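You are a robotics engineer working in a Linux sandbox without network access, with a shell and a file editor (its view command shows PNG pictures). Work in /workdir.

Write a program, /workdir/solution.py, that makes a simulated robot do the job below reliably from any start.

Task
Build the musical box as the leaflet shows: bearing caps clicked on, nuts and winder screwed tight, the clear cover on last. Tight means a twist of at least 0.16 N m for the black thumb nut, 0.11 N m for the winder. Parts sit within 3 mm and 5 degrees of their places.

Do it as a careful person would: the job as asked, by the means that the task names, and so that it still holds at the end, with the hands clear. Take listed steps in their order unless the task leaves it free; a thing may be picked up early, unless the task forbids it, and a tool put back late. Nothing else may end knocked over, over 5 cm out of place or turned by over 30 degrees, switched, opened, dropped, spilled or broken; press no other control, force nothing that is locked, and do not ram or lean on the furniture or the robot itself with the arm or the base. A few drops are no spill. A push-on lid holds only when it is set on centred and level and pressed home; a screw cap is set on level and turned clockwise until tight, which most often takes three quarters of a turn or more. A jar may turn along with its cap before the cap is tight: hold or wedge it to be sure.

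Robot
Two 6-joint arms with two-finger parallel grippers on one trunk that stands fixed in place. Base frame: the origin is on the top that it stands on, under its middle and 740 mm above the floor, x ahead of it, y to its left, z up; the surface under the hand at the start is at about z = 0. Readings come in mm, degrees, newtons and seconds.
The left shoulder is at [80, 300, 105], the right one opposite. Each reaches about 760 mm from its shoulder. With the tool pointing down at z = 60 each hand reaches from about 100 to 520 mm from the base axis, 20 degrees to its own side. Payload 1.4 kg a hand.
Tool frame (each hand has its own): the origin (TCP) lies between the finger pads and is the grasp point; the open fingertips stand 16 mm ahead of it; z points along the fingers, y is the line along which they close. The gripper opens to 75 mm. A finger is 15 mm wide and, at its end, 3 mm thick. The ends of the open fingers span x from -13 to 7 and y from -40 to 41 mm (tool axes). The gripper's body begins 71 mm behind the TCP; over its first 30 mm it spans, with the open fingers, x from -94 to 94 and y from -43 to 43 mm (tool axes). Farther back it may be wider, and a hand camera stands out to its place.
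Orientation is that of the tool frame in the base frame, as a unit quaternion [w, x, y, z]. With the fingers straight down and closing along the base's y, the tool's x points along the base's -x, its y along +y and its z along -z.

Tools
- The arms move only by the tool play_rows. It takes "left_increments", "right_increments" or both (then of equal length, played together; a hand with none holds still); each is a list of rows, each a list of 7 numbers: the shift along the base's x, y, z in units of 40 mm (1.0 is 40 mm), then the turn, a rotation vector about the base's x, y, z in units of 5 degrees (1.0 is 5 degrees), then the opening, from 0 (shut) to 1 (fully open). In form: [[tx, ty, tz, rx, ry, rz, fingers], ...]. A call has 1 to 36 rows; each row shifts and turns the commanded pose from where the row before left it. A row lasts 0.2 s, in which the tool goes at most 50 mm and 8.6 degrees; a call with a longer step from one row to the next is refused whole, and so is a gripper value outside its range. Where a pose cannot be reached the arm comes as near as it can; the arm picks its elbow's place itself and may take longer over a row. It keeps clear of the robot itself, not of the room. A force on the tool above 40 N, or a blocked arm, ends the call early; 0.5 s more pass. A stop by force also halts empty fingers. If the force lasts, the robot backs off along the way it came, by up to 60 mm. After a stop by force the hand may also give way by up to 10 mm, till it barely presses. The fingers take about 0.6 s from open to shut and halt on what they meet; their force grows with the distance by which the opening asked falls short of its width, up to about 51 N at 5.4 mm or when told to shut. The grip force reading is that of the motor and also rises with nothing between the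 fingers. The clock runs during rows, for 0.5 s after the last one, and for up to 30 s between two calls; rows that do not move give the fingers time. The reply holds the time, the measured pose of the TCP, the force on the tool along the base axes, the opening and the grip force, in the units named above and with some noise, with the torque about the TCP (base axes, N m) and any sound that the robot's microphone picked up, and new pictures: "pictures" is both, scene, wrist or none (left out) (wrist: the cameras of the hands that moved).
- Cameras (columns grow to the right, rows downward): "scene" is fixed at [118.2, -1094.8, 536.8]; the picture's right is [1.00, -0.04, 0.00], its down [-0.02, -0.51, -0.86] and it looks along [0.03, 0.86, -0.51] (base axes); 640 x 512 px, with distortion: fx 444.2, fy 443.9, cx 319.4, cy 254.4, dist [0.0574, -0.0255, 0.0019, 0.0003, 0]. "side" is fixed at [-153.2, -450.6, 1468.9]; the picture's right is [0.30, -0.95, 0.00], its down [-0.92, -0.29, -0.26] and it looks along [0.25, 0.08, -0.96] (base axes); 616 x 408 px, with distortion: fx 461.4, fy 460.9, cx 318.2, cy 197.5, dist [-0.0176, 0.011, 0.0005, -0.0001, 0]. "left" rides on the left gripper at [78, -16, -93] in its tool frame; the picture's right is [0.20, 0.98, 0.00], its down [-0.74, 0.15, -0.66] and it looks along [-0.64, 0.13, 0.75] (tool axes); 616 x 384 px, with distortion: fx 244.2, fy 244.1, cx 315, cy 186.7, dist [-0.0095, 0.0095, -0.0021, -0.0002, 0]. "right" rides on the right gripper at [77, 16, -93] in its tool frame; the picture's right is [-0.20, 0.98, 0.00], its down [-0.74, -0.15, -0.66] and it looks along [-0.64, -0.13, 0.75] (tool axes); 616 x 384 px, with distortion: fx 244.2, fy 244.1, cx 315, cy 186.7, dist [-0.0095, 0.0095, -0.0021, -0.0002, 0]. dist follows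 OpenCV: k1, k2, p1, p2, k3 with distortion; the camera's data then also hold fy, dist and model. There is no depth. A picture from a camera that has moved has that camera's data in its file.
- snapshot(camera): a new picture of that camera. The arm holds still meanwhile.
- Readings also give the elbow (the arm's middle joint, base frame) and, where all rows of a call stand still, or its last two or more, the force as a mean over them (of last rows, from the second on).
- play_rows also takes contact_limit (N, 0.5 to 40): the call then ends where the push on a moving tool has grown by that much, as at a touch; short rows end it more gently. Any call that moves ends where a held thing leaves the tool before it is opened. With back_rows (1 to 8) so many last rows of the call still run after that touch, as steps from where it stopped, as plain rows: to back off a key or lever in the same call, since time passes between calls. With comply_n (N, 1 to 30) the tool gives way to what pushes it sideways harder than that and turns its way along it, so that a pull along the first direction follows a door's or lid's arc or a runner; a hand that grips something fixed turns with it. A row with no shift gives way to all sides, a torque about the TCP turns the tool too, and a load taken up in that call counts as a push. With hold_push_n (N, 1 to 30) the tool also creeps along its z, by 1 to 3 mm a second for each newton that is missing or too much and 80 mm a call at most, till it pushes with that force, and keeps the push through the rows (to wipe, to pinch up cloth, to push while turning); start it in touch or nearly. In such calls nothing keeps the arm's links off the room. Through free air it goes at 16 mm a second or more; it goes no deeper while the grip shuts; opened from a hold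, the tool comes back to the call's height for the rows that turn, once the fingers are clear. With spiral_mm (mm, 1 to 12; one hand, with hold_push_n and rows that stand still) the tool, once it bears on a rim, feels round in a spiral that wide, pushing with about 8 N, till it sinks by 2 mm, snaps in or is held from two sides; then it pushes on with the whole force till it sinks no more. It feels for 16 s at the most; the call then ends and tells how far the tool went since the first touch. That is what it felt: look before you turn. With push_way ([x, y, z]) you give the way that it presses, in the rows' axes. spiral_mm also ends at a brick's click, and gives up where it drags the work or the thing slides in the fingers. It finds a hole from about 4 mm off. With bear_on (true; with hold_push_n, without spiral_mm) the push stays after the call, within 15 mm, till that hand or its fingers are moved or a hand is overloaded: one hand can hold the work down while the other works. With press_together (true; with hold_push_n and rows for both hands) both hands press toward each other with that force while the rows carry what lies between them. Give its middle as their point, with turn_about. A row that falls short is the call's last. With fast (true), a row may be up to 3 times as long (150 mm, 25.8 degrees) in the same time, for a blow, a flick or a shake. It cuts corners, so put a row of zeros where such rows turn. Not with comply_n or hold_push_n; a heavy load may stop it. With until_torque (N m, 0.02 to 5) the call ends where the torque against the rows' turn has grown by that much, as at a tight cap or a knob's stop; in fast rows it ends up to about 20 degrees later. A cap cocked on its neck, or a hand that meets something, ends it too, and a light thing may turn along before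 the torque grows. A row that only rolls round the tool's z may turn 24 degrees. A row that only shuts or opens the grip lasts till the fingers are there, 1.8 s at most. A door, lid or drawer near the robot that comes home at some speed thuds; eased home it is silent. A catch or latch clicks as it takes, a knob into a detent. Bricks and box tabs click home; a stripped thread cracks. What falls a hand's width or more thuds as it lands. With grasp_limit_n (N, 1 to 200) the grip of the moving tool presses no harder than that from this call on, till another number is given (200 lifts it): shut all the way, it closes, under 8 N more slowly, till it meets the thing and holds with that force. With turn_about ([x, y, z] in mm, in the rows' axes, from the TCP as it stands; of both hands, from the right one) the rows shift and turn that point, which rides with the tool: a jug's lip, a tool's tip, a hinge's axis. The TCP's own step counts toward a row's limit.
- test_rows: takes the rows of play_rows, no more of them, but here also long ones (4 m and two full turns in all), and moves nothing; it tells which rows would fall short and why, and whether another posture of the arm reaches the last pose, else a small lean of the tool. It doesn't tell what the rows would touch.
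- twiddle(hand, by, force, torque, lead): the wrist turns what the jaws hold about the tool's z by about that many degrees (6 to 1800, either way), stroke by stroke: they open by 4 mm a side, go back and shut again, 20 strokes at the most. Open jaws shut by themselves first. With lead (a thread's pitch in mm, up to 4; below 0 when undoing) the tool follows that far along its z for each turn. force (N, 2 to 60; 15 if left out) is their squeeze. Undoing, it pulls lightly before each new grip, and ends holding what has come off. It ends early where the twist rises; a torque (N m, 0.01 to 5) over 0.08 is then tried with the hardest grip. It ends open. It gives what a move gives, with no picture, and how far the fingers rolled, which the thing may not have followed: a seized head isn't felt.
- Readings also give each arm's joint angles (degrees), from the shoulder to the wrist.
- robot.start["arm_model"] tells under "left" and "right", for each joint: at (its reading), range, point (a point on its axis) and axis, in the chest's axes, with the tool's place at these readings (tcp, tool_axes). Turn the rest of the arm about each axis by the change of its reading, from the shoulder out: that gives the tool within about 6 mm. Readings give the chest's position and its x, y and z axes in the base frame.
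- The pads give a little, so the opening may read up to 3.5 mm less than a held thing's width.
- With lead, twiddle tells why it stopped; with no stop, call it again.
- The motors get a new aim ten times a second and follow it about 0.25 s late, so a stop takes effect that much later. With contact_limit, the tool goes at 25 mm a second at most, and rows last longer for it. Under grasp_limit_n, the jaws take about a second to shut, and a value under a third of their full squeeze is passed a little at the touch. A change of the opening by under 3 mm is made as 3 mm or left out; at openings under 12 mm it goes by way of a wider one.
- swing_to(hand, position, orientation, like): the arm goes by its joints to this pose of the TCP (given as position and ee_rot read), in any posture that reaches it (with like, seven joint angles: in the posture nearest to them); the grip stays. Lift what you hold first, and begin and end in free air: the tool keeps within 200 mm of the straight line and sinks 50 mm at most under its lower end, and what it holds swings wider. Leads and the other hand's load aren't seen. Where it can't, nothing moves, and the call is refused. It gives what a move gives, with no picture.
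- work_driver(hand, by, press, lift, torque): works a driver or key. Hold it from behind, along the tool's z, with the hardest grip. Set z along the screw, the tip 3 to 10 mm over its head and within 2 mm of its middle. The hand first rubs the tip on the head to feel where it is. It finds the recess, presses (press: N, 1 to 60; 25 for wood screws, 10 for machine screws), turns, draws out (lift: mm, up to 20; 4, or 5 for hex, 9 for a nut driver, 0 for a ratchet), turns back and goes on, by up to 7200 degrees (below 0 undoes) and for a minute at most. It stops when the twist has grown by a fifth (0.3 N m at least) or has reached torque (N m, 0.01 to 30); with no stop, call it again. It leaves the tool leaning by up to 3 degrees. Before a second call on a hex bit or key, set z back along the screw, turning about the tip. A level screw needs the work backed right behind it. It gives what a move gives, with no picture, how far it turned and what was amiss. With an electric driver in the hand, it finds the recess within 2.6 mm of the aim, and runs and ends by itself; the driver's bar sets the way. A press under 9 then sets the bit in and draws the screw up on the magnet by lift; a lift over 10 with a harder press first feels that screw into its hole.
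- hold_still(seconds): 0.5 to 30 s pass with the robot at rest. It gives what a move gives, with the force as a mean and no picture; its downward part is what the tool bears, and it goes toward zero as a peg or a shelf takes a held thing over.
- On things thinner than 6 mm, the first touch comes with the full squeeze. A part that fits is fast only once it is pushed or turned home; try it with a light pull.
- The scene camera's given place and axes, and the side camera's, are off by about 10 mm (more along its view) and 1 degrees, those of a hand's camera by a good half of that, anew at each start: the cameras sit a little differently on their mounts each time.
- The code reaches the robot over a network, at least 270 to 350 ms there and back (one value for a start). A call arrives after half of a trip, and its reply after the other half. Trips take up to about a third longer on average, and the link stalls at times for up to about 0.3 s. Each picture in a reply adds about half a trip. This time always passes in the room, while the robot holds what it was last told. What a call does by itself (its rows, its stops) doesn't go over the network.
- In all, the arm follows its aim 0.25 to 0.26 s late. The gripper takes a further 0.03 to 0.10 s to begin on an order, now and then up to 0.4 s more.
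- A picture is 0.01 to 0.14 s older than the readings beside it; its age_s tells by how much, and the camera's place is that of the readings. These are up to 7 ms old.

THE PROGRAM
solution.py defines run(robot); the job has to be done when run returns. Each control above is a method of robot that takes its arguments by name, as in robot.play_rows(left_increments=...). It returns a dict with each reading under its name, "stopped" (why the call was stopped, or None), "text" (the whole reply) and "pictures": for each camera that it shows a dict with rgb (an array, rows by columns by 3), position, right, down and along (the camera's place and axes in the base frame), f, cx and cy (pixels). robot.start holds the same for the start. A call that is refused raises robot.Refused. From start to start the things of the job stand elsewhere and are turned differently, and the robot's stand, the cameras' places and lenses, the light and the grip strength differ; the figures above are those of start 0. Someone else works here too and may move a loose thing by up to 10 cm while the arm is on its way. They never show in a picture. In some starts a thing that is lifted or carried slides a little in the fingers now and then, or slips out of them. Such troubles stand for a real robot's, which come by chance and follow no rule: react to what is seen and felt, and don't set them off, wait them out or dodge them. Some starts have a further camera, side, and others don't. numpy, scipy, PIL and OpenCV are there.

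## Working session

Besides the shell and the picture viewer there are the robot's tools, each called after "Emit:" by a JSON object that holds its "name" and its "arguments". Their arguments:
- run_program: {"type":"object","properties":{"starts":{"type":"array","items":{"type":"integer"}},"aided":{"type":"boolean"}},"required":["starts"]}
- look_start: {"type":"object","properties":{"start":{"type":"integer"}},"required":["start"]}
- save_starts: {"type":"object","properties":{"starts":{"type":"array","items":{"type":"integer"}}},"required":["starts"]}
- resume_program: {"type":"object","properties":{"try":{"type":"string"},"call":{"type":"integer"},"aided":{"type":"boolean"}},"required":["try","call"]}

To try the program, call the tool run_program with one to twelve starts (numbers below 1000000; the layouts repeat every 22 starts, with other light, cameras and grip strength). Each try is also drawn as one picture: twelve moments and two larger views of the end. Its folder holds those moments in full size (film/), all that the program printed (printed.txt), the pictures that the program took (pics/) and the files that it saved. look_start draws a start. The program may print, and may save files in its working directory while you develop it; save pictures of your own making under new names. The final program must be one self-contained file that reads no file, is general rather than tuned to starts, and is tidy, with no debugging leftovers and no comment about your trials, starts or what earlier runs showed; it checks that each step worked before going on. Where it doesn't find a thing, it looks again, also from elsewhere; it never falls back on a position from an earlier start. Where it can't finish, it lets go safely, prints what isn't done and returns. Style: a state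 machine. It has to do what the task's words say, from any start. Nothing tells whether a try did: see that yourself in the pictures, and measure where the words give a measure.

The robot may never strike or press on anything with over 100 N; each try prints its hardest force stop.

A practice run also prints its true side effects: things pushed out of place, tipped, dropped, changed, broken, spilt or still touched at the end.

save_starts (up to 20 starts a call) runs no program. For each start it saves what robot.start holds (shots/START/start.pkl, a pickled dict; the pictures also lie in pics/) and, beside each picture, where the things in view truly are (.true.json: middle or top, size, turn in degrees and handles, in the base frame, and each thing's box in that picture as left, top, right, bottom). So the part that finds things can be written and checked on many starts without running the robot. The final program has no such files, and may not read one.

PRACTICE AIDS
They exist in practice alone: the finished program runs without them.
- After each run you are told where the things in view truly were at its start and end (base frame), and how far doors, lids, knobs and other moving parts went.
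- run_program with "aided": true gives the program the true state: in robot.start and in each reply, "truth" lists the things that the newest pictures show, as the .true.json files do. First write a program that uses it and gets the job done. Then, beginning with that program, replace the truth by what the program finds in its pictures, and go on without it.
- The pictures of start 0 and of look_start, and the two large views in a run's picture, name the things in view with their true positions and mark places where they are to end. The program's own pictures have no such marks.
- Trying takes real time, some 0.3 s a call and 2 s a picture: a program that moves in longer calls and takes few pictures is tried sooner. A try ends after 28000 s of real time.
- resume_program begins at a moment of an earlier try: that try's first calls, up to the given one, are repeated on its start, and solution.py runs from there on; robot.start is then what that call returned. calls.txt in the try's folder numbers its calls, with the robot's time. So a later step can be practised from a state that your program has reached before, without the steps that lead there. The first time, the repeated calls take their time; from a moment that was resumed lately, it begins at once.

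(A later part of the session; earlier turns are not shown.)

```bash
cd /workdir; cat src/h_*.py devhook.py
```

```text
# ---------------------------------------------------------------- finding things

SIGHT = 430.0


class Stencil:
    """Points inside a thing as it lies, by their colours, and points just beside it: a quick test of many places."""

    def __init__(self, shape, colours, rest, yaws, step):
        self.rest, self.yaws, self.step, self.radius = rest, yaws, step, shape.radius
        self.thin, count = "wire" in colours, 48 if shape.radius > 100 else 22
        random, corners = np.random.default_rng(0), apply(rest, shape.corners)
        self.top = corners[:, 2].max()
        heights = np.linspace(0, self.top, 12)[:, None]
        inside = {colour: [] for colour in colours}
        for k, solid in enumerate(shape.solids):
            if shape.colours[k] in inside:
                points = random.uniform(solid.min(0), np.minimum(solid.max(0), (999, 999, 100)), (4000, 3))
                points = points[shape.distances(points)[:, k] < 0][:math.ceil(6 * np.prod(np.sort(np.ptp(solid, axis=0))[1:]) / step ** 2)]
                above = shape.distances((points[:, None] + heights[1:] * rest[2, :3]).reshape(-1, 3))[:, :len(shape.solids)] < 0
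                inside[shape.colours[k]].extend(points[~np.delete(above, k, 1).reshape(len(points), -1).any(1)])
        self.inside = {channel_of(colour): apply(rest, random.permutation(points)[:count]) for colour, points in inside.items()}
        self.middle = np.vstack(list(self.inside.values()))[:, 2].mean()
        points = random.uniform(corners.min(0) - 3 * step, corners.max(0) + 3 * step, (900, 3)) * (1, 1, 0)
        gaps = shape.distance(apply(inv(rest), points[:, None] + heights * Z).reshape(-1, 3)).reshape(900, 12).min(1) / step - self.thin
        self.beside = points[(gaps > 0.7) & (gaps < 2)][:count]

    def best(self, picture, camera, clear, region):
        """The likeliest poses in a picture, with their scores.

        clear marks the pixels that show nothing known; region tells which places come into question."""
        view, eye = inv(camera), camera[:3, 3]
        along = np.arange(-SIGHT, SIGHT, self.step)
        places = np.stack(np.meshgrid(along + eye[0], along + eye[1], [0.0]), -1).reshape(-1, 3)
        places = places[(np.linalg.norm(places - eye, axis=1) < SIGHT + self.radius / 2) & region(places)]
        middles = apply(view, places + self.middle * Z)
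        places, uv = (v[middles[:, 2] > 30] for v in (places, picture.pixels(middles)))
        level, wide = (int(np.clip(math.log2(size / 2), 0, 6)) for size in (self.step * (1 + 2 * self.thin), self.radius))
        tint = np.max([picture.read(uv, channel, wide) for channel in self.inside], 0)
        places = places[picture.inside(uv, -self.radius) & (tint > 0.03 - 0.02 * self.thin)]

        def share(points, channels, unseen, gain=1):
            uv = picture.pixels(apply(view, points))
            at = np.clip(np.rint(uv).astype(int), 0, (picture.width - 1, picture.height - 1))
            shown = picture.inside(uv, 0) & clear[at[..., 1], at[..., 0]]
            value = np.minimum(1, gain * np.max([picture.read(uv, channel, level) for channel in channels], 0))
            return np.where(shown, value, 0.3 * unseen).sum(1) / np.where(shown, 1, 0.3).sum(1)

        score, yaws, gain = np.zeros(len(places)), np.zeros(len(places)), 4 if self.thin else 1
        for yaw in self.yaws:
            R = about(2, yaw)
            own = np.prod([share(places[:, None] + points @ R.T, [channel], 0, gain) for channel, points in self.inside.items()], 0)
            own **= 1 / len(self.inside)
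            index = np.nonzero(own > np.maximum(score, 0.1))[0]
            beside = places[index, None] + self.beside @ R.T
            beside[..., 2] = self.top * ((places[index] - eye) @ R @ self.beside.T > 0)
            own = own[index] * (1 - share(beside, self.inside, 0.5, gain)) * (0.4 + 0.6 * share(beside, [channel_of("table")], 0.5))
            better = own > score[index]
            score[index[better]], yaws[index[better]] = own[better], yaw
        found = []
        while len(found) < 4 and score.max(initial=0) > 0.05:
            i = np.argmax(score)
            found.append((float(score[i]), flat(*places[i], yaws[i]) @ self.rest))
            score[np.linalg.norm(places - places[i], axis=1) < min(self.radius, 60)] = 0
        return found


class Looks:
    """How to find one kind of thing.

    alike are turns at which it looks much the same from afar, heights tells how unsure its height is, least is the merit it needs."""

    def __init__(self, shape, colours, rests, yaws, step, alike=(), heights=0.0, least=0.25):
        self.shape, self.step, self.alike, self.least = shape, step, (0, *alike), least
        self.spread = variance(60, 60, *((heights, 1.5, 1.5) if heights else (0.3, 0.3, 0.3)), 7)
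        self.stencils = [Stencil(shape, colours, rest, yaws, step) for rest in rests]


UPRIGHT = [np.eye(4)]
LOOKS = {"base": Looks(BASE, ["walnut", "brass"], UPRIGHT, range(0, 180, 10), 12, [180]),
         "leaflet": Looks(LEAFLET, ["steel"], UPRIGHT, range(-60, 61, 10), 16, least=0.15),
         "cover": Looks(COVER, ["wire"], UPRIGHT, range(0, 180, 6), 8, least=0.17),
         "comb": Looks(COMB, ["steel"], [shift(z=10)], range(0, 180, 15), 8, [180], 7),
         "bar": Looks(BAR, ["copper"], [shift(z=10)], range(0, 180, 10), 6, [], 7),
         "cylinder": Looks(CYLINDER, ["brass"], [shift(z=17.5)], range(0, 180, 10), 7, [180], 2.5),
         "barrel": Looks(BARREL, ["blue"], UPRIGHT, [0], 4),
         "comb rest": Looks(COMB_REST, ["pine"], UPRIGHT, range(0, 90, 10), 7, [90], least=0.17),
         "cylinder rest": Looks(CYLINDER_REST, ["pine"], UPRIGHT, range(0, 180, 10), 7, least=0.2),
         "brake": Looks(BRAKE, ["red", "brass"], UPRIGHT, range(0, 180, 15), 3, least=0.2),
         "wheel": Looks(WHEEL, ["white"], UPRIGHT, [0], 3),
         "nut": Looks(NUT, ["black"], UPRIGHT, [0], 3),
         "winder": Looks(WINDER, ["steel"], [WINDER_LYING], range(0, 360, 24), 3, [120, 240]),
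         "cap": Looks(CAP, ["steel"], [CAP_LYING], range(0, 360, 20), 2.5)}


def lying_at(camera, seen, shape, like):
    """The pose that lies as the pose like does, in the line of sight and the turn of a shape seen by a camera."""
    T, eye = camera @ seen, camera[:3, 3]
    R = about(2, spin_of(T[:3, :3] @ like[:3, :3].T)[2]) @ like[:3, :3]
    anchor = shape.centre * (shape.radius < 100)
    ray = apply(T, anchor) - eye
    return pose(R, eye + ray * (apply(like, anchor)[2] - eye[2]) / ray[2] - R @ anchor)


class Finder:
    """Looks for things in pictures and enters them in the belief."""

    def __init__(self, belief):
        self.belief = belief

    def merit(self, picture, body, fit, on_table=True):
        """How well a fit explains the picture, 0 to 1."""
        if fit.share < 0.15 or fit.support < 0.15:
            return 0.0
        inside, ends, table = likeness(picture, body.shape, fit.T, self.belief.blockers(picture, body))
        doubt = math.exp(-max(0.0, fit.surprise - 3) / 3) * (min(1.0, table / 0.12) if on_table else 1)
        return fit.support * inside * ends * min(1.0, 0.5 + fit.share) * doubt

    def rate(self, body, picture, T):
        """Settles a guess on a picture. Returns its merit and the pose."""
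        looks, best = LOOKS[body.name], (0.0, T)
        for pinned in (0.6 * looks.step, 0.3 * looks.step):
            self.belief.put(body, T, looks.spread)
            fit = self.belief.measure(picture, body, pinned)
            T, merit = lying_at(self.belief.camera(picture), fit.T, body.shape, T), self.merit(picture, body, fit)
            best = (merit, T) if merit > best[0] else best
            if not 0.04 < merit < 0.4:
                break
        body.T = None
        return best

    def enter(self, body, T, first, pictures, merit):
        """Enters a body that was found in one picture, unless something else is there, and measures it in the others."""
        belief = self.belief
        if merit < LOOKS[body.name].least or any(
                other.T is not None and other.holder is None and separation(body.shape, T, other.shape, belief.where(other)) < -5
                for other in belief.bodies):
            return
        belief.put(body, T, LOOKS[body.name].spread)
        for picture in sorted(pictures, key=lambda picture: np.abs(picture.joints - first.joints).max()):
            if body.name != "leaflet" and np.linalg.norm(belief.camera(picture)[:3, 3] - body.T[:3, 3]) < SIGHT + body.shape.radius:
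                fit = belief.measure(picture, body, 1.0 if picture is first else None)
                if self.merit(picture, body, fit) > 0.6 * merit:
                    belief.learn(fit)

    def try_at(self, body, T, pictures):
        """Looks for a body at one pose."""
        views = sorted(((inv(self.belief.camera(picture)) @ T, picture) for picture in pictures), key=lambda view: np.linalg.norm(view[0][:3, 3]))
        rated = [(*self.rate(body, picture, T), picture) for seen, picture in views[:4] if Outline(picture, body.shape, seen, ()).share > 0.4]
        if rated:
            merit, T, picture = max(rated, key=lambda entry: entry[0])
            self.enter(body, T, picture, pictures, merit)

    def find(self, bodies, pictures, region):
        """Looks for those of the bodies whose places aren't known. The best fit takes a place first."""
        missing, rated = [body for body in bodies if body.T is None], []
        clear = [self.belief.unexplained(picture) for picture in pictures] if missing else []
        for body in {body.name: body for body in missing}.values():
            looks, count = LOOKS[body.name], sum(other.name == body.name for other in missing)
            guesses = [(score, picture, T) for picture, mask in zip(pictures, clear) for stencil in looks.stencils
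                       for score, T in stencil.best(picture, self.belief.camera(picture), mask, region)]
            sure = 0
            for score, picture, guess in sorted(guesses, key=lambda guess: -guess[0])[:6 + 4 * count]:
                middle = shift(*apply(guess, body.shape.centre))
                rated += [(*self.rate(body, picture, middle @ turn(2, angle) @ inv(middle) @ guess), body.name, picture) for angle in looks.alike]
                sure += max(entry[0] for entry in rated[-len(looks.alike):]) > 0.45
                if sure >= 4 * count - 2:
                    break
        for merit, T, name, picture in sorted(rated, key=lambda entry: -entry[0]):
            body = next((body for body in missing if body.name == name and body.T is None), None)
            if body is not None:
                self.enter(body, T, picture, pictures, merit)


class Table:
    """Where the table top has been seen bare."""

    CELL, CORNER, CELLS = 8.0, np.array([-100.0, -760.0]), (90, 150)

    def __init__(self, belief):
        self.belief, self.bare = belief, np.zeros(self.CELLS, np.uint8)
        self.points = np.c_[np.indices(self.CELLS).reshape(2, -1).T * self.CELL + self.CORNER, np.zeros(self.bare.size)]

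    def note(self, picture):
        points = apply(inv(self.belief.camera(picture)), self.points)
        uv = picture.pixels(points)
        shown = np.nonzero((points[:, 2] > 30) & (np.linalg.norm(points, axis=1) < SIGHT) & picture.inside(uv))[0]
        self.bare.flat[shown[picture.read(uv[shown], channel_of("table")) > 0.6]] = 1

    def at(self, grid, points):
        index = np.clip(np.rint((points[..., :2] - self.CORNER) / self.CELL).astype(int), 0, np.subtract(self.CELLS, 1))
        return grid[index[..., 0], index[..., 1]]

    def holds(self, points):
        """Which of the points lie over the table."""
        broad, top = cv2.morphologyEx(self.bare, cv2.MORPH_OPEN, np.ones((5, 5), np.uint8)), np.zeros_like(self.bare)
        if broad.any():
            cv2.fillConvexPoly(top, cv2.convexHull(cv2.findNonZero(broad)), 1)
        return self.at(cv2.dilate(top, np.ones((3, 3), np.uint8)), points) > 0

    def room(self, obstacles):
        """For each cell, how far it is from all but bare table."""
        free = cv2.morphologyEx(self.bare, cv2.MORPH_CLOSE, np.ones((2, 2), np.uint8), borderValue=0)
        for shape, T in obstacles:
            free.flat[np.min([shape.distance(apply(inv(T), self.points + z * Z)) for z in (2, 8, 16)], 0) < self.CELL / 2] = 0
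        return cv2.distanceTransform(np.pad(free, 1), cv2.DIST_L2, 5)[1:-1, 1:-1] * self.CELL


# ---- development hooks
import os, pickle, time, sys, json, glob, resource, traceback, io
np.set_printoptions(precision=2, suppress=True, linewidth=220)
DEV = dict(calls=0, shown=0, quiet=0, last={})
def log(*a):
    with open('log.txt', 'a') as f: print(*a, file=f)
def show(picture, body, fit, tag=''):
    B = picture.arm.belief
    uv = picture.pixels(apply(fit.T, body.shape.corners)); c = (uv.max(0) + uv.min(0)) / 2; r = float(np.clip((uv.max(0) - uv.min(0)).max() * .75, 45, 260)); sc = 200 / r
    A = np.array([[sc, 0, 200 - sc * c[0]], [0, sc, 200 - sc * c[1]]])
    im = cv2.warpAffine(picture.rgb[:, :, ::-1], A, (400, 400), flags=cv2.INTER_CUBIC); im = ((im / 255.) ** .8 * 255).astype(np.uint8)
    for u, v in Outline(picture, body.shape, fit.T, B.blockers(picture, body)).uv @ A[:, :2].T + A[:, 2]: cv2.circle(im, (int(u + .5), int(v + .5)), 0, (255, 0, 255), -1)
    DEV['shown'] += 1; name = '%03d_%02d_%s' % (DEV['calls'], DEV['shown'] % 100, body.name.replace(' ', '_'))
    cv2.putText(im, name + ' %.2f' % fit.support + tag, (4, 14), 0, .5, (0, 255, 255), 1); os.makedirs('fit', exist_ok=True); cv2.imwrite('fit/' + name + '.jpg', im, [1, 90])
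class Recorder:
    def __init__(s, robot): s.r = robot; s.start = robot.start; s.Refused = robot.Refused
    def __getstate__(s): return {}
    def __getattr__(s, name):
        if name.startswith('__'): raise AttributeError(name)
        def call(**k):
            r = getattr(s.r, name)(**k); DEV['calls'] += 1
            os.makedirs('rec', exist_ok=True); q = dict(r)
            q['pictures'] = {h: {**p, 'rgb': cv2.imencode('.png', np.asarray(p['rgb']))[1]} for h, p in (r.get('pictures') or {}).items()}
            pickle.dump((name, k, q), open('rec/%04d.pkl' % DEV['calls'], 'wb'))
            h = k.get('hand') or ('left' if 'left_increments' in k else 'right'); rows = k.get(h + '_increments')
            o = {a: b for a, b in k.items() if 'increments' not in a}
            if h + '_position' in r:
                tot = np.sum(rows, 0)[:6] * [40, 40, 40, 5, 5, 5] if rows else ''
                extra = [l for l in r['text'].split('\n') if l and not l.startswith(('t:', 'left_', 'right_', 'chest', 'left joints', 'right joints', 'truth'))]
                log('#%d t%.0f %s n%d' % (DEV['calls'], r['t'], h[0], len(rows or ())), np.round(tot, 1) if rows else '', ' '.join('%s=%s' % (a[:5], b) for a, b in o.items()), '-> p', r[h + '_position'], 'F', r[h + '_ft_force'], 'M', r[h + '_torque'], 'gap', r[h + '_finger_gap'], r[h + '_grasp_force'], ('STOP ' + str(r['stopped'])[11:90]) if r['stopped'] else '', ' | '.join(l for l in extra if not l.startswith('stopped in row'))[:400])
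            DEV['last'] = r
            return r
        return call
def wrap_method(cls, name, make):
    setattr(cls, name, make(getattr(cls, name)))
def _quiet(f):
    def g(self, *a, **k):
        DEV['quiet'] += 1; t = time.process_time(); before = [b for b in self.belief.bodies if b.T is None]
        try: return f(self, *a, **k)
        finally:
            DEV['quiet'] -= 1
            for b in before:
                if b.T is not None: log('  FOUND', b.name, b.T[:3, 3], 'yaw %.0f' % bearing(b.T[:, 0]), 'merit %.2f' % DEV.get('merits', {}).get(id(b), 0))
            if time.process_time() - t > 1: log('  find took %.0f s' % (time.process_time() - t))
    return g
for _n in ('find', 'try_at'): wrap_method(Finder, _n, _quiet)
def _enter(f):
    def g(self, body, T, first, pictures, merit):
        DEV.setdefault('merits', {})[id(body)] = merit
        return f(self, body, T, first, pictures, merit)
    return g
wrap_method(Finder, 'enter', _enter)
def _measure(f):
    def g(self, picture, body, pinned=None, spread=None):
        fit = f(self, picture, body, pinned, spread)
        if not DEV['quiet'] and not DEV.get('mock'):
            lk = likeness(picture, body.shape, fit.T, self.blockers(picture, body)) if body.name != 'base' and spread is not SLID else ()
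            log('   ', 'wide' if spread is SLID else 'insp' if spread is not None else 'meas', body.name, 'sup %.2f share %.2f surp %.1f' % (fit.support, fit.share, fit.surprise), np.array(lk), fit.move)
            if spread is not SLID: show(picture, body, fit)
        return fit
    return g
wrap_method(Belief, 'measure', _measure)
def _feel(f):
    def g(self, arm, point, height, *a): log('    feel', point, height); return f(self, arm, point, height, *a)
    return g
wrap_method(Belief, 'feel', _feel)
def _fingers(f):
    def g(self, picture): r = f(self, picture); log('fingers', picture.arm.name, r); return r
    return g
wrap_method(Belief, 'see_fingers', _fingers)
def _play(f):
    def g(self, *a, **k):
        try: return f(self, *a, **k)
        finally:
            job = DEV.get('job')
            if job and self.load is not None and self.load.holder is self and job.steps and DEV.get('state') == 'insert':
                B = job.belief; T = inv(B.base.T) @ B.where(self.load); S = job.step.seat; ax = 0 if job.step.name == 'cylinder' else 2
                if np.linalg.norm(T[:2, 3] - S[:2, 3]) < 10: log('      off', T[:3, 3] - S[:3, 3], 'tilt %.1f' % angle_between(T[:3, ax], S[:3, ax]))
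    return g
wrap_method(Arm, 'play', _play)
def _sits(f):
    def g(self, seen):
        r = f(self, seen); ax = 0 if self.step.name == 'cylinder' else 2
        log('    SITS', r, seen[:3, 3] - self.step.seat[:3, 3], 'tilt %.1f' % angle_between(seen[:3, ax], self.step.seat[:3, ax])); return r
    return g
wrap_method(Job, 'sits', _sits)
def _statics():
    out = {'S' + k: v for k, v in globals().items() if isinstance(v, (Shape, Kind))}
    out.update({'T%d' % i: s for i, s in enumerate(STEPS)})
    for k, kind in list(KINDS.items()) + [('fw', FALLEN_WINDER)]: out.update({'G%s%d' % (k, i): g for i, g in enumerate(kind.grips)})
    return out
class _P(pickle.Pickler):
    ids = {id(v): k for k, v in _statics().items()}
    def persistent_id(self, o): return self.ids.get(id(o))
class _U(pickle.Unpickler):
    def persistent_load(self, k): return _statics()[k]
def mark(job, state):
    os.makedirs('marks', exist_ok=True); keep = [a.reply for a in job.arms]
    for a in job.arms: a.reply = {k: v for k, v in a.reply.items() if k != 'pictures'}
    _P(open('marks/%04d_%s.pkl' % (DEV['calls'], state), 'wb')).dump(job)
    for a, r in zip(job.arms, keep): a.reply = r
def load_mark(path): return _U(open(path, 'rb')).load()
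def _state(name):
    def make(f):
        def g(self):
            DEV['job'], DEV['state'] = self, name; t = time.process_time()
            log('== %s %s  [call %d, setbacks %d, cpu %.0f, rss %d]' % (name.upper(), self.steps[0].name if self.steps else '', DEV['calls'], self.setbacks, t, resource.getrusage(0).ru_maxrss / 1024))
            if not DEV.get('mock'): mark(self, name)
            try: r = f(self)
            except Setback as e:
                log('!! SETBACK', e, '@', ' < '.join(x.name for x in traceback.extract_tb(e.__traceback__)[::-1] if x.name != 'g')); print('setback at call', DEV['calls'], name, self.steps[0].name if self.steps else '', e); raise
            if name == 'plan' and r is not State.HAND_OVER:
                l = self.leg; K = KINDS[self.part.name].grips
                log('   leg', l.arm.name, K.index(l.grip) if l.grip in K else '*', 'last' if l.last else l.rest[:3, 3] if l.rest is not None else '', 'part at', self.belief.where(self.part)[:3, 3], 'cpu %.1f' % (time.process_time() - t))
            return r
        return g
    return make
for _s in State:
    if _s is not State.DONE: wrap_method(Job, _s.name.lower(), _state(_s.name.lower()))
def run(robot):
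    cfg = json.load(open('/workdir/dev.json')); start = os.getcwd().split('start')[-1].split('_')[0]; rec = Recorder(robot)
    if cfg.get('resume') and robot.start['t'] > 0:
        path = cfg['resume'][start]; job = load_mark('/workdir/runs/' + path); name = os.path.basename(path)[:-4]; DEV['calls'] = int(name[:4])
        for a in job.arms: a.robot = rec; a.note(robot.start)
        exec(cfg.get('patch', ''), globals(), dict(job=job))
        return job.run(State[name[5:].upper()])
    job = Job(rec)
    if start in cfg.get('subsets', {}): job.steps = [STEPS[i] for i in cfg['subsets'][start]]
    job.run()
```

```bash
cd /workdir; cut -c1-330 runs/015_start0/log.txt | head -150
```

```text
== SURVEY cylinder  [call 0, setbacks 0, cpu 1, rss 132]
fingers right True
fingers left True
#1 t4 r n8 [-224.5 -165.8   39.    -1.7   -3.1  -54.5]  -> p [174.1, -464.7, 168.9] F [1.2, -0.5, 1.2] M [0.03, 0.03, 0.02] gap 74.9 0.1  
#2 t6 l n8 [-204.7 -132.4   45.2   -1.3   -3.4  -45.2] pictu=wrist -> p [194.5, 165.3, 168.9] F [0.1, -0.1, 0.5] M [-0.01, 0.02, -0.01] gap 0.0 39.4  
#3 t9 l n7 [-117.9  -54.6    1.1    0.1   -0.1  -40. ] pictu=wrist -> p [76.2, 111.7, 170.8] F [-0.4, -0.1, 0.0] M [-0.01, 0.0, -0.02] gap 0.0 39.8  
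#4 t14 l n18 [ 98.5 352.1  -0.8   0.    0.  140. ]  -> p [174.1, 462.7, 171.4] F [0.6, 0.2, 0.2] M [-0.03, -0.01, -0.03] gap 0.0 39.3  
#5 t16 r n7 [-138.4   26.8    1.1   -0.1    0.1  -44.9] pictu=wrist -> p [37.2, -437.0, 170.6] F [-0.2, 0.0, 0.5] M [0.01, -0.01, -0.01] gap 0.0 36.6  
#6 t19 r n8 [112.8  29.8  -0.6   0.1  -0.2  49.9] pictu=wrist -> p [149.6, -406.8, 169.7] F [-0.5, 0.2, -0.6] M [0.03, 0.01, -0.02] gap 0.0 36.9  
#7 t22 r n8 [ 50.4 106.8   0.3  -0.2  -0.1  50.1] pictu=wrist -> p [198.6, -300.1, 170.1] F [0.4, -0.6, 0.6] M [-0.02, 0.03, 0.0] gap 0.0 36.8  
#8 t24 r n8 [-48.6 107.3  -0.1  -0.2   0.1  50.1] pictu=wrist -> p [149.8, -192.4, 170.2] F [-0.1, -0.4, -0.9] M [0.03, -0.03, 0.01] gap 0.0 37.1  
#9 t27 r n8 [-114.1   30.3   -0.2   -0.1    0.    49.9] pictu=wrist -> p [37.3, -161.8, 171.2] F [-0.6, 0.5, 1.1] M [0.03, -0.01, 0.0] gap 0.0 37.0  
#10 t30 r n7 [135.6 171.9 -36.2  -0.4   0.1 -30.1] pictu=wrist -> p [172.5, 8.6, 134.1] F [-0.5, -1.1, -0.9] M [-0.03, -0.01, -0.01] gap 0.0 37.1  
#11 t32 r n5 [140.3 -96.5   0.9   0.2   0.  -30.1] pictu=wrist -> p [313.7, -86.3, 135.1] F [-0.4, 0.0, 0.0] M [0.02, -0.05, -0.02] gap 0.0 37.1  
#12 t34 r n6 [  75.  -184.9   -0.1    0.2   -0.1  -35.2] pictu=wrist -> p [387.9, -272.4, 134.2] F [-1.1, -0.5, -1.0] M [-0.03, 0.01, 0.02] gap 0.0 36.5  
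#13 t37 r n7 [ -57.6 -216.9    0.8    0.    -0.1  -39.7] pictu=wrist -> p [329.8, -489.4, 135.4] F [0.1, 0.4, -1.0] M [-0.02, 0.02, 0.02] gap 0.0 37.0  
  FOUND base [ 265.84 -162.03    0.01] yaw 0 merit 0.57
  find took 10 s
  FOUND leaflet [ 517.02 -421.09    0.  ] yaw 0 merit 0.47
  find took 1 s
  FOUND cylinder [   2.45 -477.03   14.84] yaw 36 merit 0.37
  FOUND comb [ 366.72 -402.72   14.6 ] yaw 0 merit 0.71
  FOUND bar [ 428.6  -403.15   13.67] yaw 0 merit 0.62
  FOUND barrel [ 134.32 -508.1     0.04] yaw -2 merit 0.53
  FOUND cover [ 433.76 -125.86   -0.28] yaw 1 merit 0.43
  find took 22 s
  FOUND comb rest [ 386.1  -403.09   -0.01] yaw 0 merit 0.43
  FOUND cylinder rest [ 211.64 -403.97    0.05] yaw 90 merit 0.72
  find took 3 s
  FOUND cap [ 302.46 -350.8     4.99] yaw -77 merit 0.42
  FOUND cap [ 305.28 -350.81    5.  ] yaw -77 merit 0.38
  FOUND nut [ 468.8  -472.94   -0.01] yaw -1 merit 0.56
  FOUND nut [ 468.41 -472.97    0.  ] yaw -1 merit 0.55
  FOUND winder [ 393.47 -592.97    9.79] yaw -50 merit 0.52
  FOUND brake [ 374.86 -311.11   -0.  ] yaw 2 merit 0.35
  FOUND wheel [ 350.75 -521.37   -0.02] yaw -1 merit 0.57
  find took 35 s
== CALIBRATE cylinder  [call 13, setbacks 0, cpu 76, rss 254]
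#14 t72 r n18 [-65.5 258.7   2.3   2.2  -3.3 130.2] pictu=wrist -> p [263.9, -229.5, 138.7] F [0.1, 0.4, 0.1] M [0.0, 0.02, 0.03] gap 0.0 37.3  
    meas base sup 0.62 share 0.63 surp 1.2 [] [-0.14 -0.15 -0.04 -0.14  0.08  0.2 ]
#15 t74 r n5 [-15.6  93.2  -0.4   0.9   2.  -29.5] pictu=wrist -> p [248.3, -137.0, 137.4] F [-0.6, 0.2, 0.2] M [0.01, 0.0, 0.03] gap 0.0 37.5  
    meas base sup 0.66 share 0.62 surp 1.7 [] [ 0.39  0.09  0.17  0.14 -0.22 -0.19]
#16 t77 r n10 [-13.8 -61.7   1.3  -0.5   1.8 -70.4] pictu=wrist -> p [235.1, -198.9, 139.1] F [-0.2, 0.7, 0.4] M [0.03, 0.04, 0.02] gap 0.0 37.3  
    meas base sup 0.64 share 0.89 surp 1.7 [] [ 0.49  0.14  0.31  0.22  0.06 -0.19]
#17 t80 r n5 [  3.6 105.1   1.5   0.8   2.1 -30.4] pictu=wrist -> p [238.8, -93.8, 140.2] F [0.7, -0.1, -0.1] M [0.01, -0.01, -0.05] gap 0.0 37.0  
    meas base sup 0.62 share 0.92 surp 2.0 [] [ 0.37  1.2   0.    0.36 -0.13  0.13]
#18 t83 r n10 [ -64.1 -370.    29.8   -2.3    1.6  -19.9]  -> p [174.7, -464.8, 170.3] F [0.5, -0.3, 0.5] M [0.03, 0.02, 0.0] gap 0.0 36.6  
#19 t89 l n22 [ 102.9 -540.9  -38.7   -9.1  -12.2 -164.1] pictu=wrist -> p [277.1, -77.3, 132.7] F [-1.3, 1.4, -0.8] M [0.0, -0.01, 0.03] gap 0.0 39.3  
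    meas base sup 0.67 share 0.56 surp 2.1 [] [-2.16  1.3   3.27  0.06  0.14 -0.26]
#20 t91 l n4 [-18.1 -71.8  -2.9  -9.7   2.5  19.5] pictu=wrist -> p [258.7, -149.6, 129.0] F [0.0, 0.1, -0.9] M [0.01, 0.01, 0.0] gap 0.0 39.6  
    meas base sup 0.70 share 0.56 surp 1.3 [] [-0.52  0.05  0.28 -0.13  0.01 -0.15]
#21 t94 l n8 [-34.9  58.8   7.5  11.6   6.3  49.6] pictu=wrist -> p [225.4, -91.4, 136.3] F [0.8, -0.7, 0.1] M [0.0, 0.02, 0.02] gap 0.0 39.6  
    meas base sup 0.66 share 0.91 surp 2.0 [] [ 0.08  0.55  0.86 -0.01  0.   -0.25]
#22 t96 l n4 [-19.5 -87.9  -5.4  -5.5  -7.3  10.2] pictu=wrist -> p [204.9, -179.3, 132.2] F [-0.1, 0.1, 1.7] M [-0.03, 0.02, -0.03] gap 0.0 39.3  
    meas base sup 0.70 share 0.85 surp 3.4 [] [ 1.65  1.77  0.14  0.01 -0.01  0.27]
== NEXT_STEP cylinder  [call 22, setbacks 0, cpu 80, rss 254]
== LOCATE cylinder  [call 22, setbacks 0, cpu 80, rss 254]
== PLAN cylinder  [call 22, setbacks 0, cpu 80, rss 254]
   leg right 7 last part at [   1.32 -476.07   15.24] cpu 0.0
== GRASP cylinder  [call 22, setbacks 0, cpu 80, rss 254]
#23 t101 l n19 [-30.2 643.1  37.8   0.4  15.8  85.5]  -> p [175.8, 464.5, 169.9] F [0.2, 0.6, 1.2] M [0.0, -0.03, 0.01] gap 0.0 39.4  
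#24 t106 r n15 [-177.2  -27.6 -114.4   12.9  -13.7  -92.9] pictu=wrist -> p [-2.2, -489.6, 56.1] F [0.3, -0.5, 0.0] M [-0.02, 0.02, -0.02] gap 42.5 0.1  
    meas cylinder sup 0.62 share 0.81 surp 1.8 [0.9  0.96 0.84] [ 1.64  0.83  1.53 -0.03  0.61  0.27]
#25 t107 r n2 [ 0.5 -1.3 -6.7 -0.3  0.7  0.4] pictu=wrist -> p [-1.9, -492.3, 49.4] F [0.6, -0.9, 0.7] M [-0.04, -0.02, 0.02] gap 42.5 0.0  
    meas cylinder sup 0.63 share 0.80 surp 3.3 [0.91 0.98 0.86] [ 0.51 -0.64  0.39  0.06  0.03  0.13]
#26 t109 r n2 [ 0.8  1.2 -1.  -0.2  0.3  0. ]  -> p [-0.4, -490.7, 47.8] F [-0.1, 0.2, 0.1] M [0.04, -0.01, 0.04] gap 42.5 0.1  
#27 t111 r n6 [ -1.3  -1.  -20.4   0.    0.1  -0.1] conta=5.0 -> p [-2.3, -492.3, 28.4] F [0.8, 0.0, -0.6] M [0.0, -0.01, 0.01] gap 42.5 0.1  
#28 t112 r n1 [0. 0. 0. 0. 0. 0.]  -> p [-2.4, -492.2, 28.1] F [-0.2, -0.3, 3.7] M [-0.13, 0.19, 0.01] gap 27.4 50.6  
#29 t114 r n4 [ 0.9  0.8 30.1 -0.  -0.   0. ] pictu=wrist -> p [-3.1, -493.6, 55.9] F [0.2, -1.4, -2.0] M [0.0, -0.07, 0.04] gap 27.4 51.1  
    meas cylinder sup 0.70 share 0.68 surp 2.3 [0.86 0.96 0.84] [-0.12  0.16  2.01 -0.12 -1.56 -0.02]
    wide cylinder sup 0.71 share 0.67 surp 0.8 [] [-0.07  0.14  2.49 -0.24 -1.83 -0.05]
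== PLAN cylinder  [call 29, setbacks 0, cpu 82, rss 254]
   leg right * last part at [   0.56 -477.63   45.16] cpu 0.0
== INSERT cylinder  [call 29, setbacks 0, cpu 82, rss 254]
#30 t121 r n17 [305.3 328.2  38.2   2.4  13.8  55. ] pictu=wrist -> p [302.9, -163.6, 94.7] F [-0.9, -0.4, -1.7] M [0.01, -0.02, -0.01] gap 27.0 50.8  
      off [ 0.87  1.88 28.68] tilt 0.2
    meas cylinder sup 0.68 share 0.68 surp 1.2 [0.87 0.14 0.13] [ 0.18 -0.02 -0.3  -0.15 -0.37  0.24]
    wide cylinder sup 0.67 share 0.67 surp 0.4 [] [ 0.17 -0.06 -0.44 -0.53 -0.35  0.31]
    meas base sup 0.66 share 0.31 surp 2.5 [] [-1.41  0.81  1.    0.31 -0.05  0.07]
#31 t123 r n4 [ -2.3  -1.7 -12.8   0.    0.4   0.1] conta=8.0 pictu=wrist -> p [301.0, -165.2, 82.4] F [0.3, 0.4, -0.6] M [-0.01, -0.01, 0.0] gap 27.0 50.9  
      off [ 0.31  0.15 15.5 ] tilt 0.2
    meas cylinder sup 0.67 share 0.67 surp 0.5 [0.87 0.09 0.07] [ 0.03 -0.02 -0.16 -0.11 -0.    0.08]
    wide cylinder sup 0.66 share 0.66 surp 0.4 [] [ 0.04 -0.11 -0.17 -0.21 -0.06  0.17]
    meas base sup 0.67 share 0.31 surp 2.2 [] [ 0.07 -0.21  0.56  0.15 -0.09 -0.12]
#32 t125 r n2 [-0.4 -0.6 -2.   0.2 -0.   0. ]  -> p [300.5, -166.3, 80.0] F [-0.2, -0.8, -1.5] M [0.04, -0.03, -0.04] gap 27.0 50.8  
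      off [-0.15 -0.51 12.61] tilt 0.3
#33 t126 r n2 [ 0.1  0.5  0.4  0.3 -0.1  0. ]  -> p [301.4, -166.4, 80.2] F [-0.3, -0.3, -1.7] M [0.02, -0.01, -0.02] gap 27.0 50.1  
      off [ 0.77 -0.51 12.79] tilt 0.1
#34 t128 r n2 [-0.8  0.6  0.2 -0.   0.   0.1]  -> p [300.5, -166.0, 79.9] F [-0.5, 0.3, -2.1] M [-0.04, -0.02, -0.01] gap 27.0 50.8  
      off [-0.15 -0.14 12.52] tilt 0.1
#35 t130 r n5 [ 0.1  0.2 -7.5 -0.1 -0.1  0. ] conta=6.0 -> p [300.2, -166.0, 72.7] F [-0.6, 0.7, -1.3] M [-0.03, -0.01, 0.02] gap 27.0 51.2  
      off [-0.45 -0.18  5.32] tilt 0.0
#36 t131 r n4 [-0.  -0.  -8.3 -0.   0.  -0. ] conta=6.0 -> p [300.7, -164.7, 67.5] F [-0.3, 0.3, 0.4] M [0.02, 0.01, 0.0] gap 27.0 50.6 STOP row 4 (right hand): the force on the tool changed by as much as was asked; the  
      off [0.05 1.17 0.11] tilt 0.4
#37 t133 r n2 [0. 0. 0. 0. 0. 0.]  -> p [300.6, -164.7, 67.6] F [-0.1, -0.1, 0.0] M [0.03, -0.01, -0.02] gap 34.2 0.0  
#38 t134 r n3 [ 0.  0. 30.  0. -0.  0.] pictu=wrist -> p [300.8, -164.5, 97.0] F [0.0, 0.2, -0.7] M [0.03, -0.01, 0.01] gap 34.2 0.0  
== VERIFY cylinder  [call 38, setbacks 0, cpu 85, rss 254]
    meas base sup 0.65 share 0.48 surp 2.7 [] [-0.69  0.87  0.48  0.29  0.08  0.07]
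    insp cylinder sup 0.65 share 0.70 surp 1.7 [0.85 0.02 0.  ] [ 0.08 -1.2  -1.73  0.05  2.67  0.43]
    SITS True [ 0.88  0.08 -1.92] tilt 2.7
== NEXT_STEP cap  [call 38, setbacks 0, cpu 85, rss 254]
== LOCATE cap  [call 38, setbacks 0, cpu 85, rss 254]
== PLAN cap  [call 38, setbacks 0, cpu 85, rss 254]
   leg right 7 [ 148. -208.    0.] part at [ 300.77 -351.37    4.99] cpu 3.1
== GRASP cap  [call 38, setbacks 0, cpu 89, rss 254]
#39 t143 r n18 [  -8.5 -190.1  -43.6  -43.   -69.3   89.9] pictu=wrist -> p [291.4, -354.4, 54.3] F [0.4, -0.6, 0.1] M [0.02, 0.01, -0.02] gap 41.0 0.0  
    meas cap sup 0.00 share 0.00 surp 0.0 [0.6  0.97 0.91] [ 0.94 -0.09 -3.18  0.2   0.36  0.04]
  FOUND cap [ 300.23 -414.56    4.99] yaw -149 merit 0.28
  find took 2 s
!! SETBACK it is not where it was @ watch < take < grasp
== RECOVER cap  [call 39, setbacks 1, cpu 91, rss 254]
== LOCATE cap  [call 39, setbacks 1, cpu 91, rss 254]
== PLAN cap  [call 39, setbacks 1, cpu 91, rss 254]
   leg right 5 [150.34 -94.18   5.  ] part at [ 300.23 -414.56    4.99] cpu 6.6
== GRASP cap  [call 39, setbacks 1, cpu 98, rss 254]
#40 t156 r n13 [ 15.3 -51.   -2.7  24.1  26.5 -69. ] pictu=wrist -> p [307.9, -407.2, 50.5] F [0.6, 0.0, 0.2] M [0.01, 0.01, -0.01] gap 41.0 0.1  
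    meas cap sup 0.55 share 0.81 surp 1.0 [0.62 1.   0.94] [-0.08  0.57  0.9   0.39  0.66  0.09]
    meas comb rest sup 0.62 share 0.33 surp 1.2 [0.73 0.97 0.94] [ 1.46  0.01  0.08 -0.32 -0.1   0.31]
    meas cylinder rest sup 0.67 share 0.59 surp 1.5 [0.96 0.85 0.69] [-2.62  0.05 -0.39  0.19  0.1   0.35]
    meas cap sup 0.00 share 0.00 surp 0.0 [0. 0. 0.] [ 45.9    0.2  -50.61   0.04   1.21  -0.16]
    meas comb sup 0.76 share 0.68 surp 1.0 [0.92 0.99 0.96] [ 0.62 -0.5  -0.36 -0.12 -0.28 -0.51]
#41 t158 r n3 [ -1.5   2.3 -15.2  -0.   -0.1   0.2] pictu=wrist -> p [305.8, -404.5, 36.2] F [-1.0, -0.3, 0.6] M [-0.01, 0.05, -0.02] gap 41.0 0.1  
    meas cap sup 0.57 share 0.77 surp 1.0 [0.6  1.   0.95] [-0.24  0.02  0.04  0.21  0.01 -0.11]
#42 t161 r n7 [  0.7  -0.5 -23.   -0.2  -0.2   0.2] conta=5.0 pictu=wrist -> p [305.2, -404.2, 19.9] F [-0.3, 0.4, -0.2] M [0.01, 0.01, 0.02] gap 41.0 0.1 STOP row 7 (right hand): the force on the tool changed by as much as was asked; the  
    feel [ 312.27 -390.7    -0.27] 0
    meas cap sup 0.62 share 0.79 surp 1.7 [0.56 1.   0.88] [ 0.22  0.08 -0.5   0.23  0.17 -0.07]
#43 t162 r n2 [ 1.3 -1.1  1.6 -0.4 -0.5  0.3] conta=5.0 -> p [306.6, -404.9, 21.2] F [-0.4, 0.1, -0.2] M [-0.02, 0.01, 0.03] gap 41.0 0.1  
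#44 t164 r n1 [0. 0. 0. 0. 0. 0.]  -> p [307.3, -405.0, 21.2] F [0.6, 0.7, 0.7] M [0.01, 0.02, 0.0] gap 25.9 50.9  
#45 t165 r n3 [-0.   0.4 30.   0.   0.  -0. ] pictu=wrist -> p [307.6, -405.2, 50.8] F [-0.7, 0.4, -0.2] M [-0.03, 0.01, 0.02] gap 25.9 51.0  
    meas cap sup 0.59 share 0.58 surp 1.7 [0.58 1.   1.  ] [ 0.43 -0.13  0.   -2.34 -0.34  0.56]
    wide cap sup 0.59 share 0.60 surp 1.2 [] [ 0.52  0.22  0.6  -2.89 -0.99  1.28]
== PLAN cap  [call 45, setbacks 1, cpu 100, rss 254]
   leg right * [150.34 -94.18   5.  ] part at [ 301.25 -414.9    34.5 ] cpu 4.1
== SET_DOWN cap  [call 45, setbacks 1, cpu 104, rss 254]
#46 t176 r n16 [-169.3  322.1   -6.9    4.6   -3.1   70. ] pictu=wrist -> p [137.8, -82.3, 45.7] F [-0.4, 0.5, 0.0] M [-0.02, 0.01, 0.0] gap 25.9 51.1  
    meas cap sup 0.65 share 0.57 surp 2.7 [0.65 1.   0.82] [-0.26 -1.37 -1.02  1.43  0.42 -0.35]
    wide cap sup 0.65 share 0.56 surp 1.1 [] [-0.21 -2.47 -2.63  2.19  0.65 -0.68]
#47 t178 r n3 [ -0.   -0.6 -16.5  -0.6   1.2  -0.3]  -> p [137.9, -83.5, 28.7] F [-0.2, 0.2, -0.5] M [0.0, 0.01, -0.02] gap 25.9 51.5  
#48 t179 r n7 [ -0.3   0.7 -11.5  -0.1   0.4  -0.3] conta=4.0 -> p [137.8, -84.1, 24.9] F [-0.6, 0.1, 1.2] M [0.02, 0.0, -0.01] gap 25.9 50.7 STOP row 4 (right hand): the force on the tool changed by as much as was asked; the  
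#49 t180 r n2 [0. 0. 0. 0. 0. 0.]  -> p [137.6, -83.7, 24.7] F [-0.9, -0.8, -0.1] M [0.01, 0.05, 0.02] gap 37.1 0.0  
#50 t182 r n4 [ 0.3 -0.4 30.  -0.  -0.   0. ] pictu=wrist -> p [138.4, -84.5, 54.1] F [-0.5, -0.2, -0.2] M [0.06, 0.0, -0.01] gap 37.1 0.1  
    meas cap sup 0.63 share 0.78 surp 1.6 [0.69 1.   0.96] [ 0.    1.5  -0.63 -0.09 -0.5   0.08]
== PLAN cap  [call 50, setbacks 1, cpu 107, rss 254]
   leg left 15 [ 148. -208.    0.] part at [150.77 -95.45   5.06] cpu 2.1
== GRASP cap  [call 50, setbacks 1, cpu 109, rss 254]
#51 t189 r n14 [  36.3 -379.3  115.9    8.8   10.3  -61.1]  -> p [174.2, -462.6, 170.9] F [0.9, -0.6, 0.0] M [0.01, -0.02, -0.01] gap 37.1 0.1  
#52 t198 l n31 [ -39.  -563.9 -120.    44.1   -4.8 -218. ] pictu=wrist -> p [135.9, -98.8, 48.6] F [0.2, 1.5, -0.6] M [-0.01, 0.03, 0.02] gap 40.7 0.0  
    meas cap sup 0.68 share 0.89 surp 1.0 [0.83 1.   0.81] [-1.77  0.88  0.14 -0.29  1.13  0.11]
#53 t200 l n2 [  0.2   0.4 -14.4   0.2   0.1   1.3] pictu=wrist -> p [136.6, -99.8, 34.6] F [-0.2, 1.1, -0.7] M [0.01, 0.0, 0.01] gap 40.7 0.1  
    meas cap sup 0.71 share 0.89 surp 1.0 [0.83 1.   0.79] [-0.13  0.27  0.1  -0.37 -0.07 -0.03]
```

```bash
cd /workdir; cat > lg.sh <<'E'
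#!/bin/sh
# compact log: lg.sh run start from to
sed -n "${3:-1},${4:-9999}p" runs/$1_start$2/log.txt | grep -v '^    wide' | sed -e 's/ M \[[^]]*\]//' -e 's/the force on the tool changed by as much as was asked; the/contact/' -e 's/pictu=wrist/pic/' -e 's/  */ /g' -e 's/\[ /[/g' -e 's/ \]/]/g' -e 's/, cpu [0-9]*, rss [0-9]*//' | cut -c1-${W:-230}
E
chmod +x lg.sh; ./lg.sh 015 0 151 | grep -v '^== \(LOCATE\|RECOVER\)' | head -120
```

```text
#54 t201 l n2 [-0.5 1.4 -1.1 -0.3 0.5 0.] -> p [135.8, -97.9, 33.8] F [0.3, -0.5, -1.1] gap 40.7 0.1 
#55 t203 l n7 [-0.3 -1.2 -21.5 -0.1 0.2 -0.1] conta=5.0 pic -> p [136.5, -98.2, 20.9] F [-0.8, -0.5, 0.7] gap 40.7 0.1 STOP row 6 (left hand): contact c 
 feel [137.63 -72.44 1.76] 0
 meas cap sup 0.72 share 0.89 surp 1.5 [0.8 1. 0.44] [0.33 -0.43 -0.05 -0.41 0.03 -0.19]
#56 t205 l n2 [-0.5 -0.7 1.4 0.1 0.8 -0.3] conta=5.0 -> p [135.3, -99.2, 21.9] F [-0.4, 0.4, -0.4] gap 40.7 0.0 
#57 t206 l n1 [0. 0. 0. 0. 0. 0.] -> p [135.5, -98.9, 21.4] F [0.5, -0.7, -1.1] gap 25.9 51.6 
#58 t208 l n3 [0.9 1.1 30. 0. -0. -0.] pic -> p [136.5, -98.1, 51.2] F [0.3, 0.4, -0.2] gap 25.9 50.9 
 meas cap sup 0.72 share 0.60 surp 1.5 [0.69 1. 1.] [0.29 0.36 0.08 2.78 -0.42 -0.01]
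== PLAN cap [call 58, setbacks 1]
 leg left * [148. -208. 0.] part at [151.51 -93.74 34.67] cpu 1.2
== SET_DOWN cap [call 58, setbacks 1]
#59 t215 l n20 [9.5 -104.6 3.8 -78.8 53.3 68.9] pic -> p [146.8, -202.2, 57.2] F [0.0, -1.1, -0.8] gap 25.9 50.9 
 meas cap sup 0.66 share 0.60 surp 1.4 [0.77 0.71 0.19] [-0.07 0.18 0.3 1.3 0.52 0.15]
#60 t217 l n3 [-1.2 -1.2 -18.7 -0.6 -0.7 -0.2] -> p [144.6, -203.0, 38.3] F [-0.1, -0.1, 0.3] gap 25.9 50.6 
#61 t219 l n7 [0.7 -0.8 -11.8 -0.3 -0.4 -0.] conta=4.0 -> p [145.7, -205.2, 32.7] F [0.3, -1.3, 0.4] gap 25.9 51.2 STOP row 6 (left hand): contact c 
#62 t220 l n2 [0. 0. 0. 0. 0. 0.] -> p [144.8, -204.1, 31.2] F [0.0, -0.3, -0.2] gap 37.1 0.1 
#63 t222 l n3 [0.7 1.1 29.9 0. -0. -0.] pic -> p [146.6, -202.7, 60.5] F [0.7, -0.2, 0.1] gap 37.1 0.0 
 meas cap sup 0.62 share 0.83 surp 1.2 [0.31 0.98 0.87] [-0.07 1.07 0.88 -0.16 -0.3 0.68]
== PLAN cap [call 63, setbacks 1]
 leg right 0 last part at [147.92 -209. 0.03] cpu 0.0
== GRASP cap [call 63, setbacks 1]
#64 t228 l n24 [28.1 666.5 109.5 -1.1 41.7 125.9] -> p [174.7, 463.6, 170.9] F [-0.1, 1.1, 0.4] gap 37.1 0.0 
#65 t234 r n23 [-29.5 265.4 -117.3 -13.2 -4.5 161.1] pic -> p [145.4, -197.8, 53.4] F [-0.1, 0.4, 0.0] gap 41.0 0.1 
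 meas cap sup 0.58 share 0.75 surp 0.9 [0.66 1. 0.93] [-0.56 -1.29 0.37 0.15 -0.22 -1.73]
#66 t236 r n2 [-0.8 -0.6 -10.2 0.1 -0.2 -2.1] pic -> p [143.8, -197.6, 43.8] F [0.2, 0.6, 0.1] gap 41.0 0.0 
 meas cap sup 0.54 share 0.81 surp 1.3 [0.63 1. 0.93] [-0.14 0.14 0.02 0.02 -0.39 -0.05]
#67 t238 r n5 [0.2 -0.5 -19.9 0.2 -0.3 -0.1] conta=5.0 -> p [144.0, -198.3, 24.0] F [-0.6, -0.1, 0.6] gap 41.0 0.1 
#68 t240 r n1 [0. 0. 0. 0. 0. 0.] -> p [144.2, -198.2, 23.7] F [-0.1, 0.1, 0.0] gap 25.9 51.4 
#69 t241 r n4 [0.3 -0.4 30. -0. -0. -0.] pic -> p [144.7, -198.7, 52.9] F [0.3, -0.2, 0.0] gap 25.9 51.1 
 meas cap sup 0.72 share 0.59 surp 1.4 [0.21 1. 1.] [0.12 -0.11 0.7 0.61 0.65 0.11]
== PLAN cap [call 69, setbacks 1]
 leg right * last part at [147.77 -210.56 29.58] cpu 0.0
== INSERT cap [call 69, setbacks 1]
#70 t244 r n8 [144.3 108.7 49.7 -0.6 -0.1 -19.2] pic -> p [288.2, -90.7, 103.3] F [-0.4, -0.1, -0.3] gap 25.9 51.5 
 off [-0.54 -0.76 27.97] tilt 0.5
 meas cap sup 0.57 share 0.58 surp 1.8 [0.36 0.92 0.21] [0.04 0.2 0.54 -1.7 -0.39 0.14]
 meas base sup 0.69 share 0.26 surp 1.2 [] [0.05 -0.54 0.18 -0.07 0.16 0.15]
#71 t247 r n4 [1.2 -0.4 -11. 1.8 0.9 0.2] conta=8.0 pic -> p [289.6, -90.7, 92.0] F [-0.5, 0.3, 0.5] gap 25.9 51.0 
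 off [0.18 0.38 16.8] tilt 0.2
 meas cap sup 0.69 share 0.49 surp 1.8 [0.33 1. 0.] [-0.02 0.24 -0.69 2.3 -0.11 0.08]
 meas base sup 0.69 share 0.28 surp 1.5 [] [0.04 -0.03 0.32 -0.05 0.19 0.01]
#72 t249 r n6 [-0.2 0.4 -9.5 -2.2 0.1 -0.] conta=6.0 -> p [289.3, -89.4, 82.5] F [-1.2, -0.9, -0.1] gap 25.9 50.8 
 off [-0.14 1.09 6.94] tilt 0.5
#73 t251 r n5 [-0.1 0.1 -9.9 0. 0. 0.] conta=6.0 -> p [288.9, -89.5, 76.2] F [0.1, -1.5, -1.2] gap 25.9 50.9 STOP row 5 (right hand): contact heard: snap
 off [-0.41 0.83 0.69] tilt 0.4
#74 t253 r n11 [-0.1 0.2 -18. 0. 0. 0.] conta=14 -> p [289.1, -89.8, 75.9] F [0.7, -0.3, 0.4] gap 25.9 51.0 STOP row 5 (right hand): contact 
 off [-0.19 0.55 0.38] tilt 0.5
#75 t255 r n13 [-0.1 0.2 -23.5 0. 0. 0.] conta=25 -> p [289.2, -90.3, 75.1] F [-1.2, 0.4, 5.4] gap 25.9 51.0 STOP row 8 (right hand): contact 
 off [0.14 0.02 -0.4] tilt 0.8
#76 t259 r n16 [-0.2 0.3 -29.5 0. 0. 0.] conta=37 -> p [288.9, -90.8, 70.7] F [-0.8, 0.7, 9.7] gap 25.9 51.1 STOP row 14 (right hand): the force on the tool passed its limit at 44 N (the readin stops so far: 1, the hardest at 44 N
 off [0.26 -0.56 -4.76] tilt 1.5
#77 t261 r n2 [0. 0. 0. 0. 0. 0.] -> p [287.2, -92.0, 68.8] F [-0.9, -1.1, -0.3] gap 33.1 0.0 stops so far: 1, the hardest at 44 N
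#78 t262 r n4 [0.2 -0.3 30. -0. -0. -0.] pic -> p [287.8, -92.6, 97.6] F [-0.1, -0.3, -0.3] gap 33.1 0.2 stops so far: 1, the hardest at 44 N
== PRESS cap [call 78, setbacks 1]
!! SETBACK no hand can press it down @ press < press
#79 t264 r n5 [0.2 -0.3 30. -0. -0. -0.] -> p [287.4, -92.4, 128.7] F [-1.0, -1.1, -0.3] gap 33.1 0.0 stops so far: 1, the hardest at 44 N
== PRESS cap [call 79, setbacks 2]
!! SETBACK no hand can press it down @ press < press
== PRESS cap [call 79, setbacks 3]
!! SETBACK no hand can press it down @ press < press
== PRESS cap [call 79, setbacks 4]
!! SETBACK no hand can press it down @ press < press
== PRESS cap [call 79, setbacks 5]
!! SETBACK no hand can press it down @ press < press
== PRESS cap [call 79, setbacks 6]
!! SETBACK no hand can press it down @ press < press
== PRESS cap [call 79, setbacks 7]
!! SETBACK no hand can press it down @ press < press
== PRESS cap [call 79, setbacks 8]
!! SETBACK no hand can press it down @ press < press
== PRESS cap [call 79, setbacks 9]
!! SETBACK no hand can press it down @ press < press
== PRESS cap [call 79, setbacks 10]
!! SETBACK no hand can press it down @ press < press
== FINISH cap [call 79, setbacks 11]
#80 t269 r n18 [-112.7 -371.4 41.3 1.1 -2.2 -140.3] -> p [175.1, -464.7, 170.1] F [0.3, -0.9, -0.1] gap 33.1 0.1 stops so far: 1, the hardest at 44 N
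```

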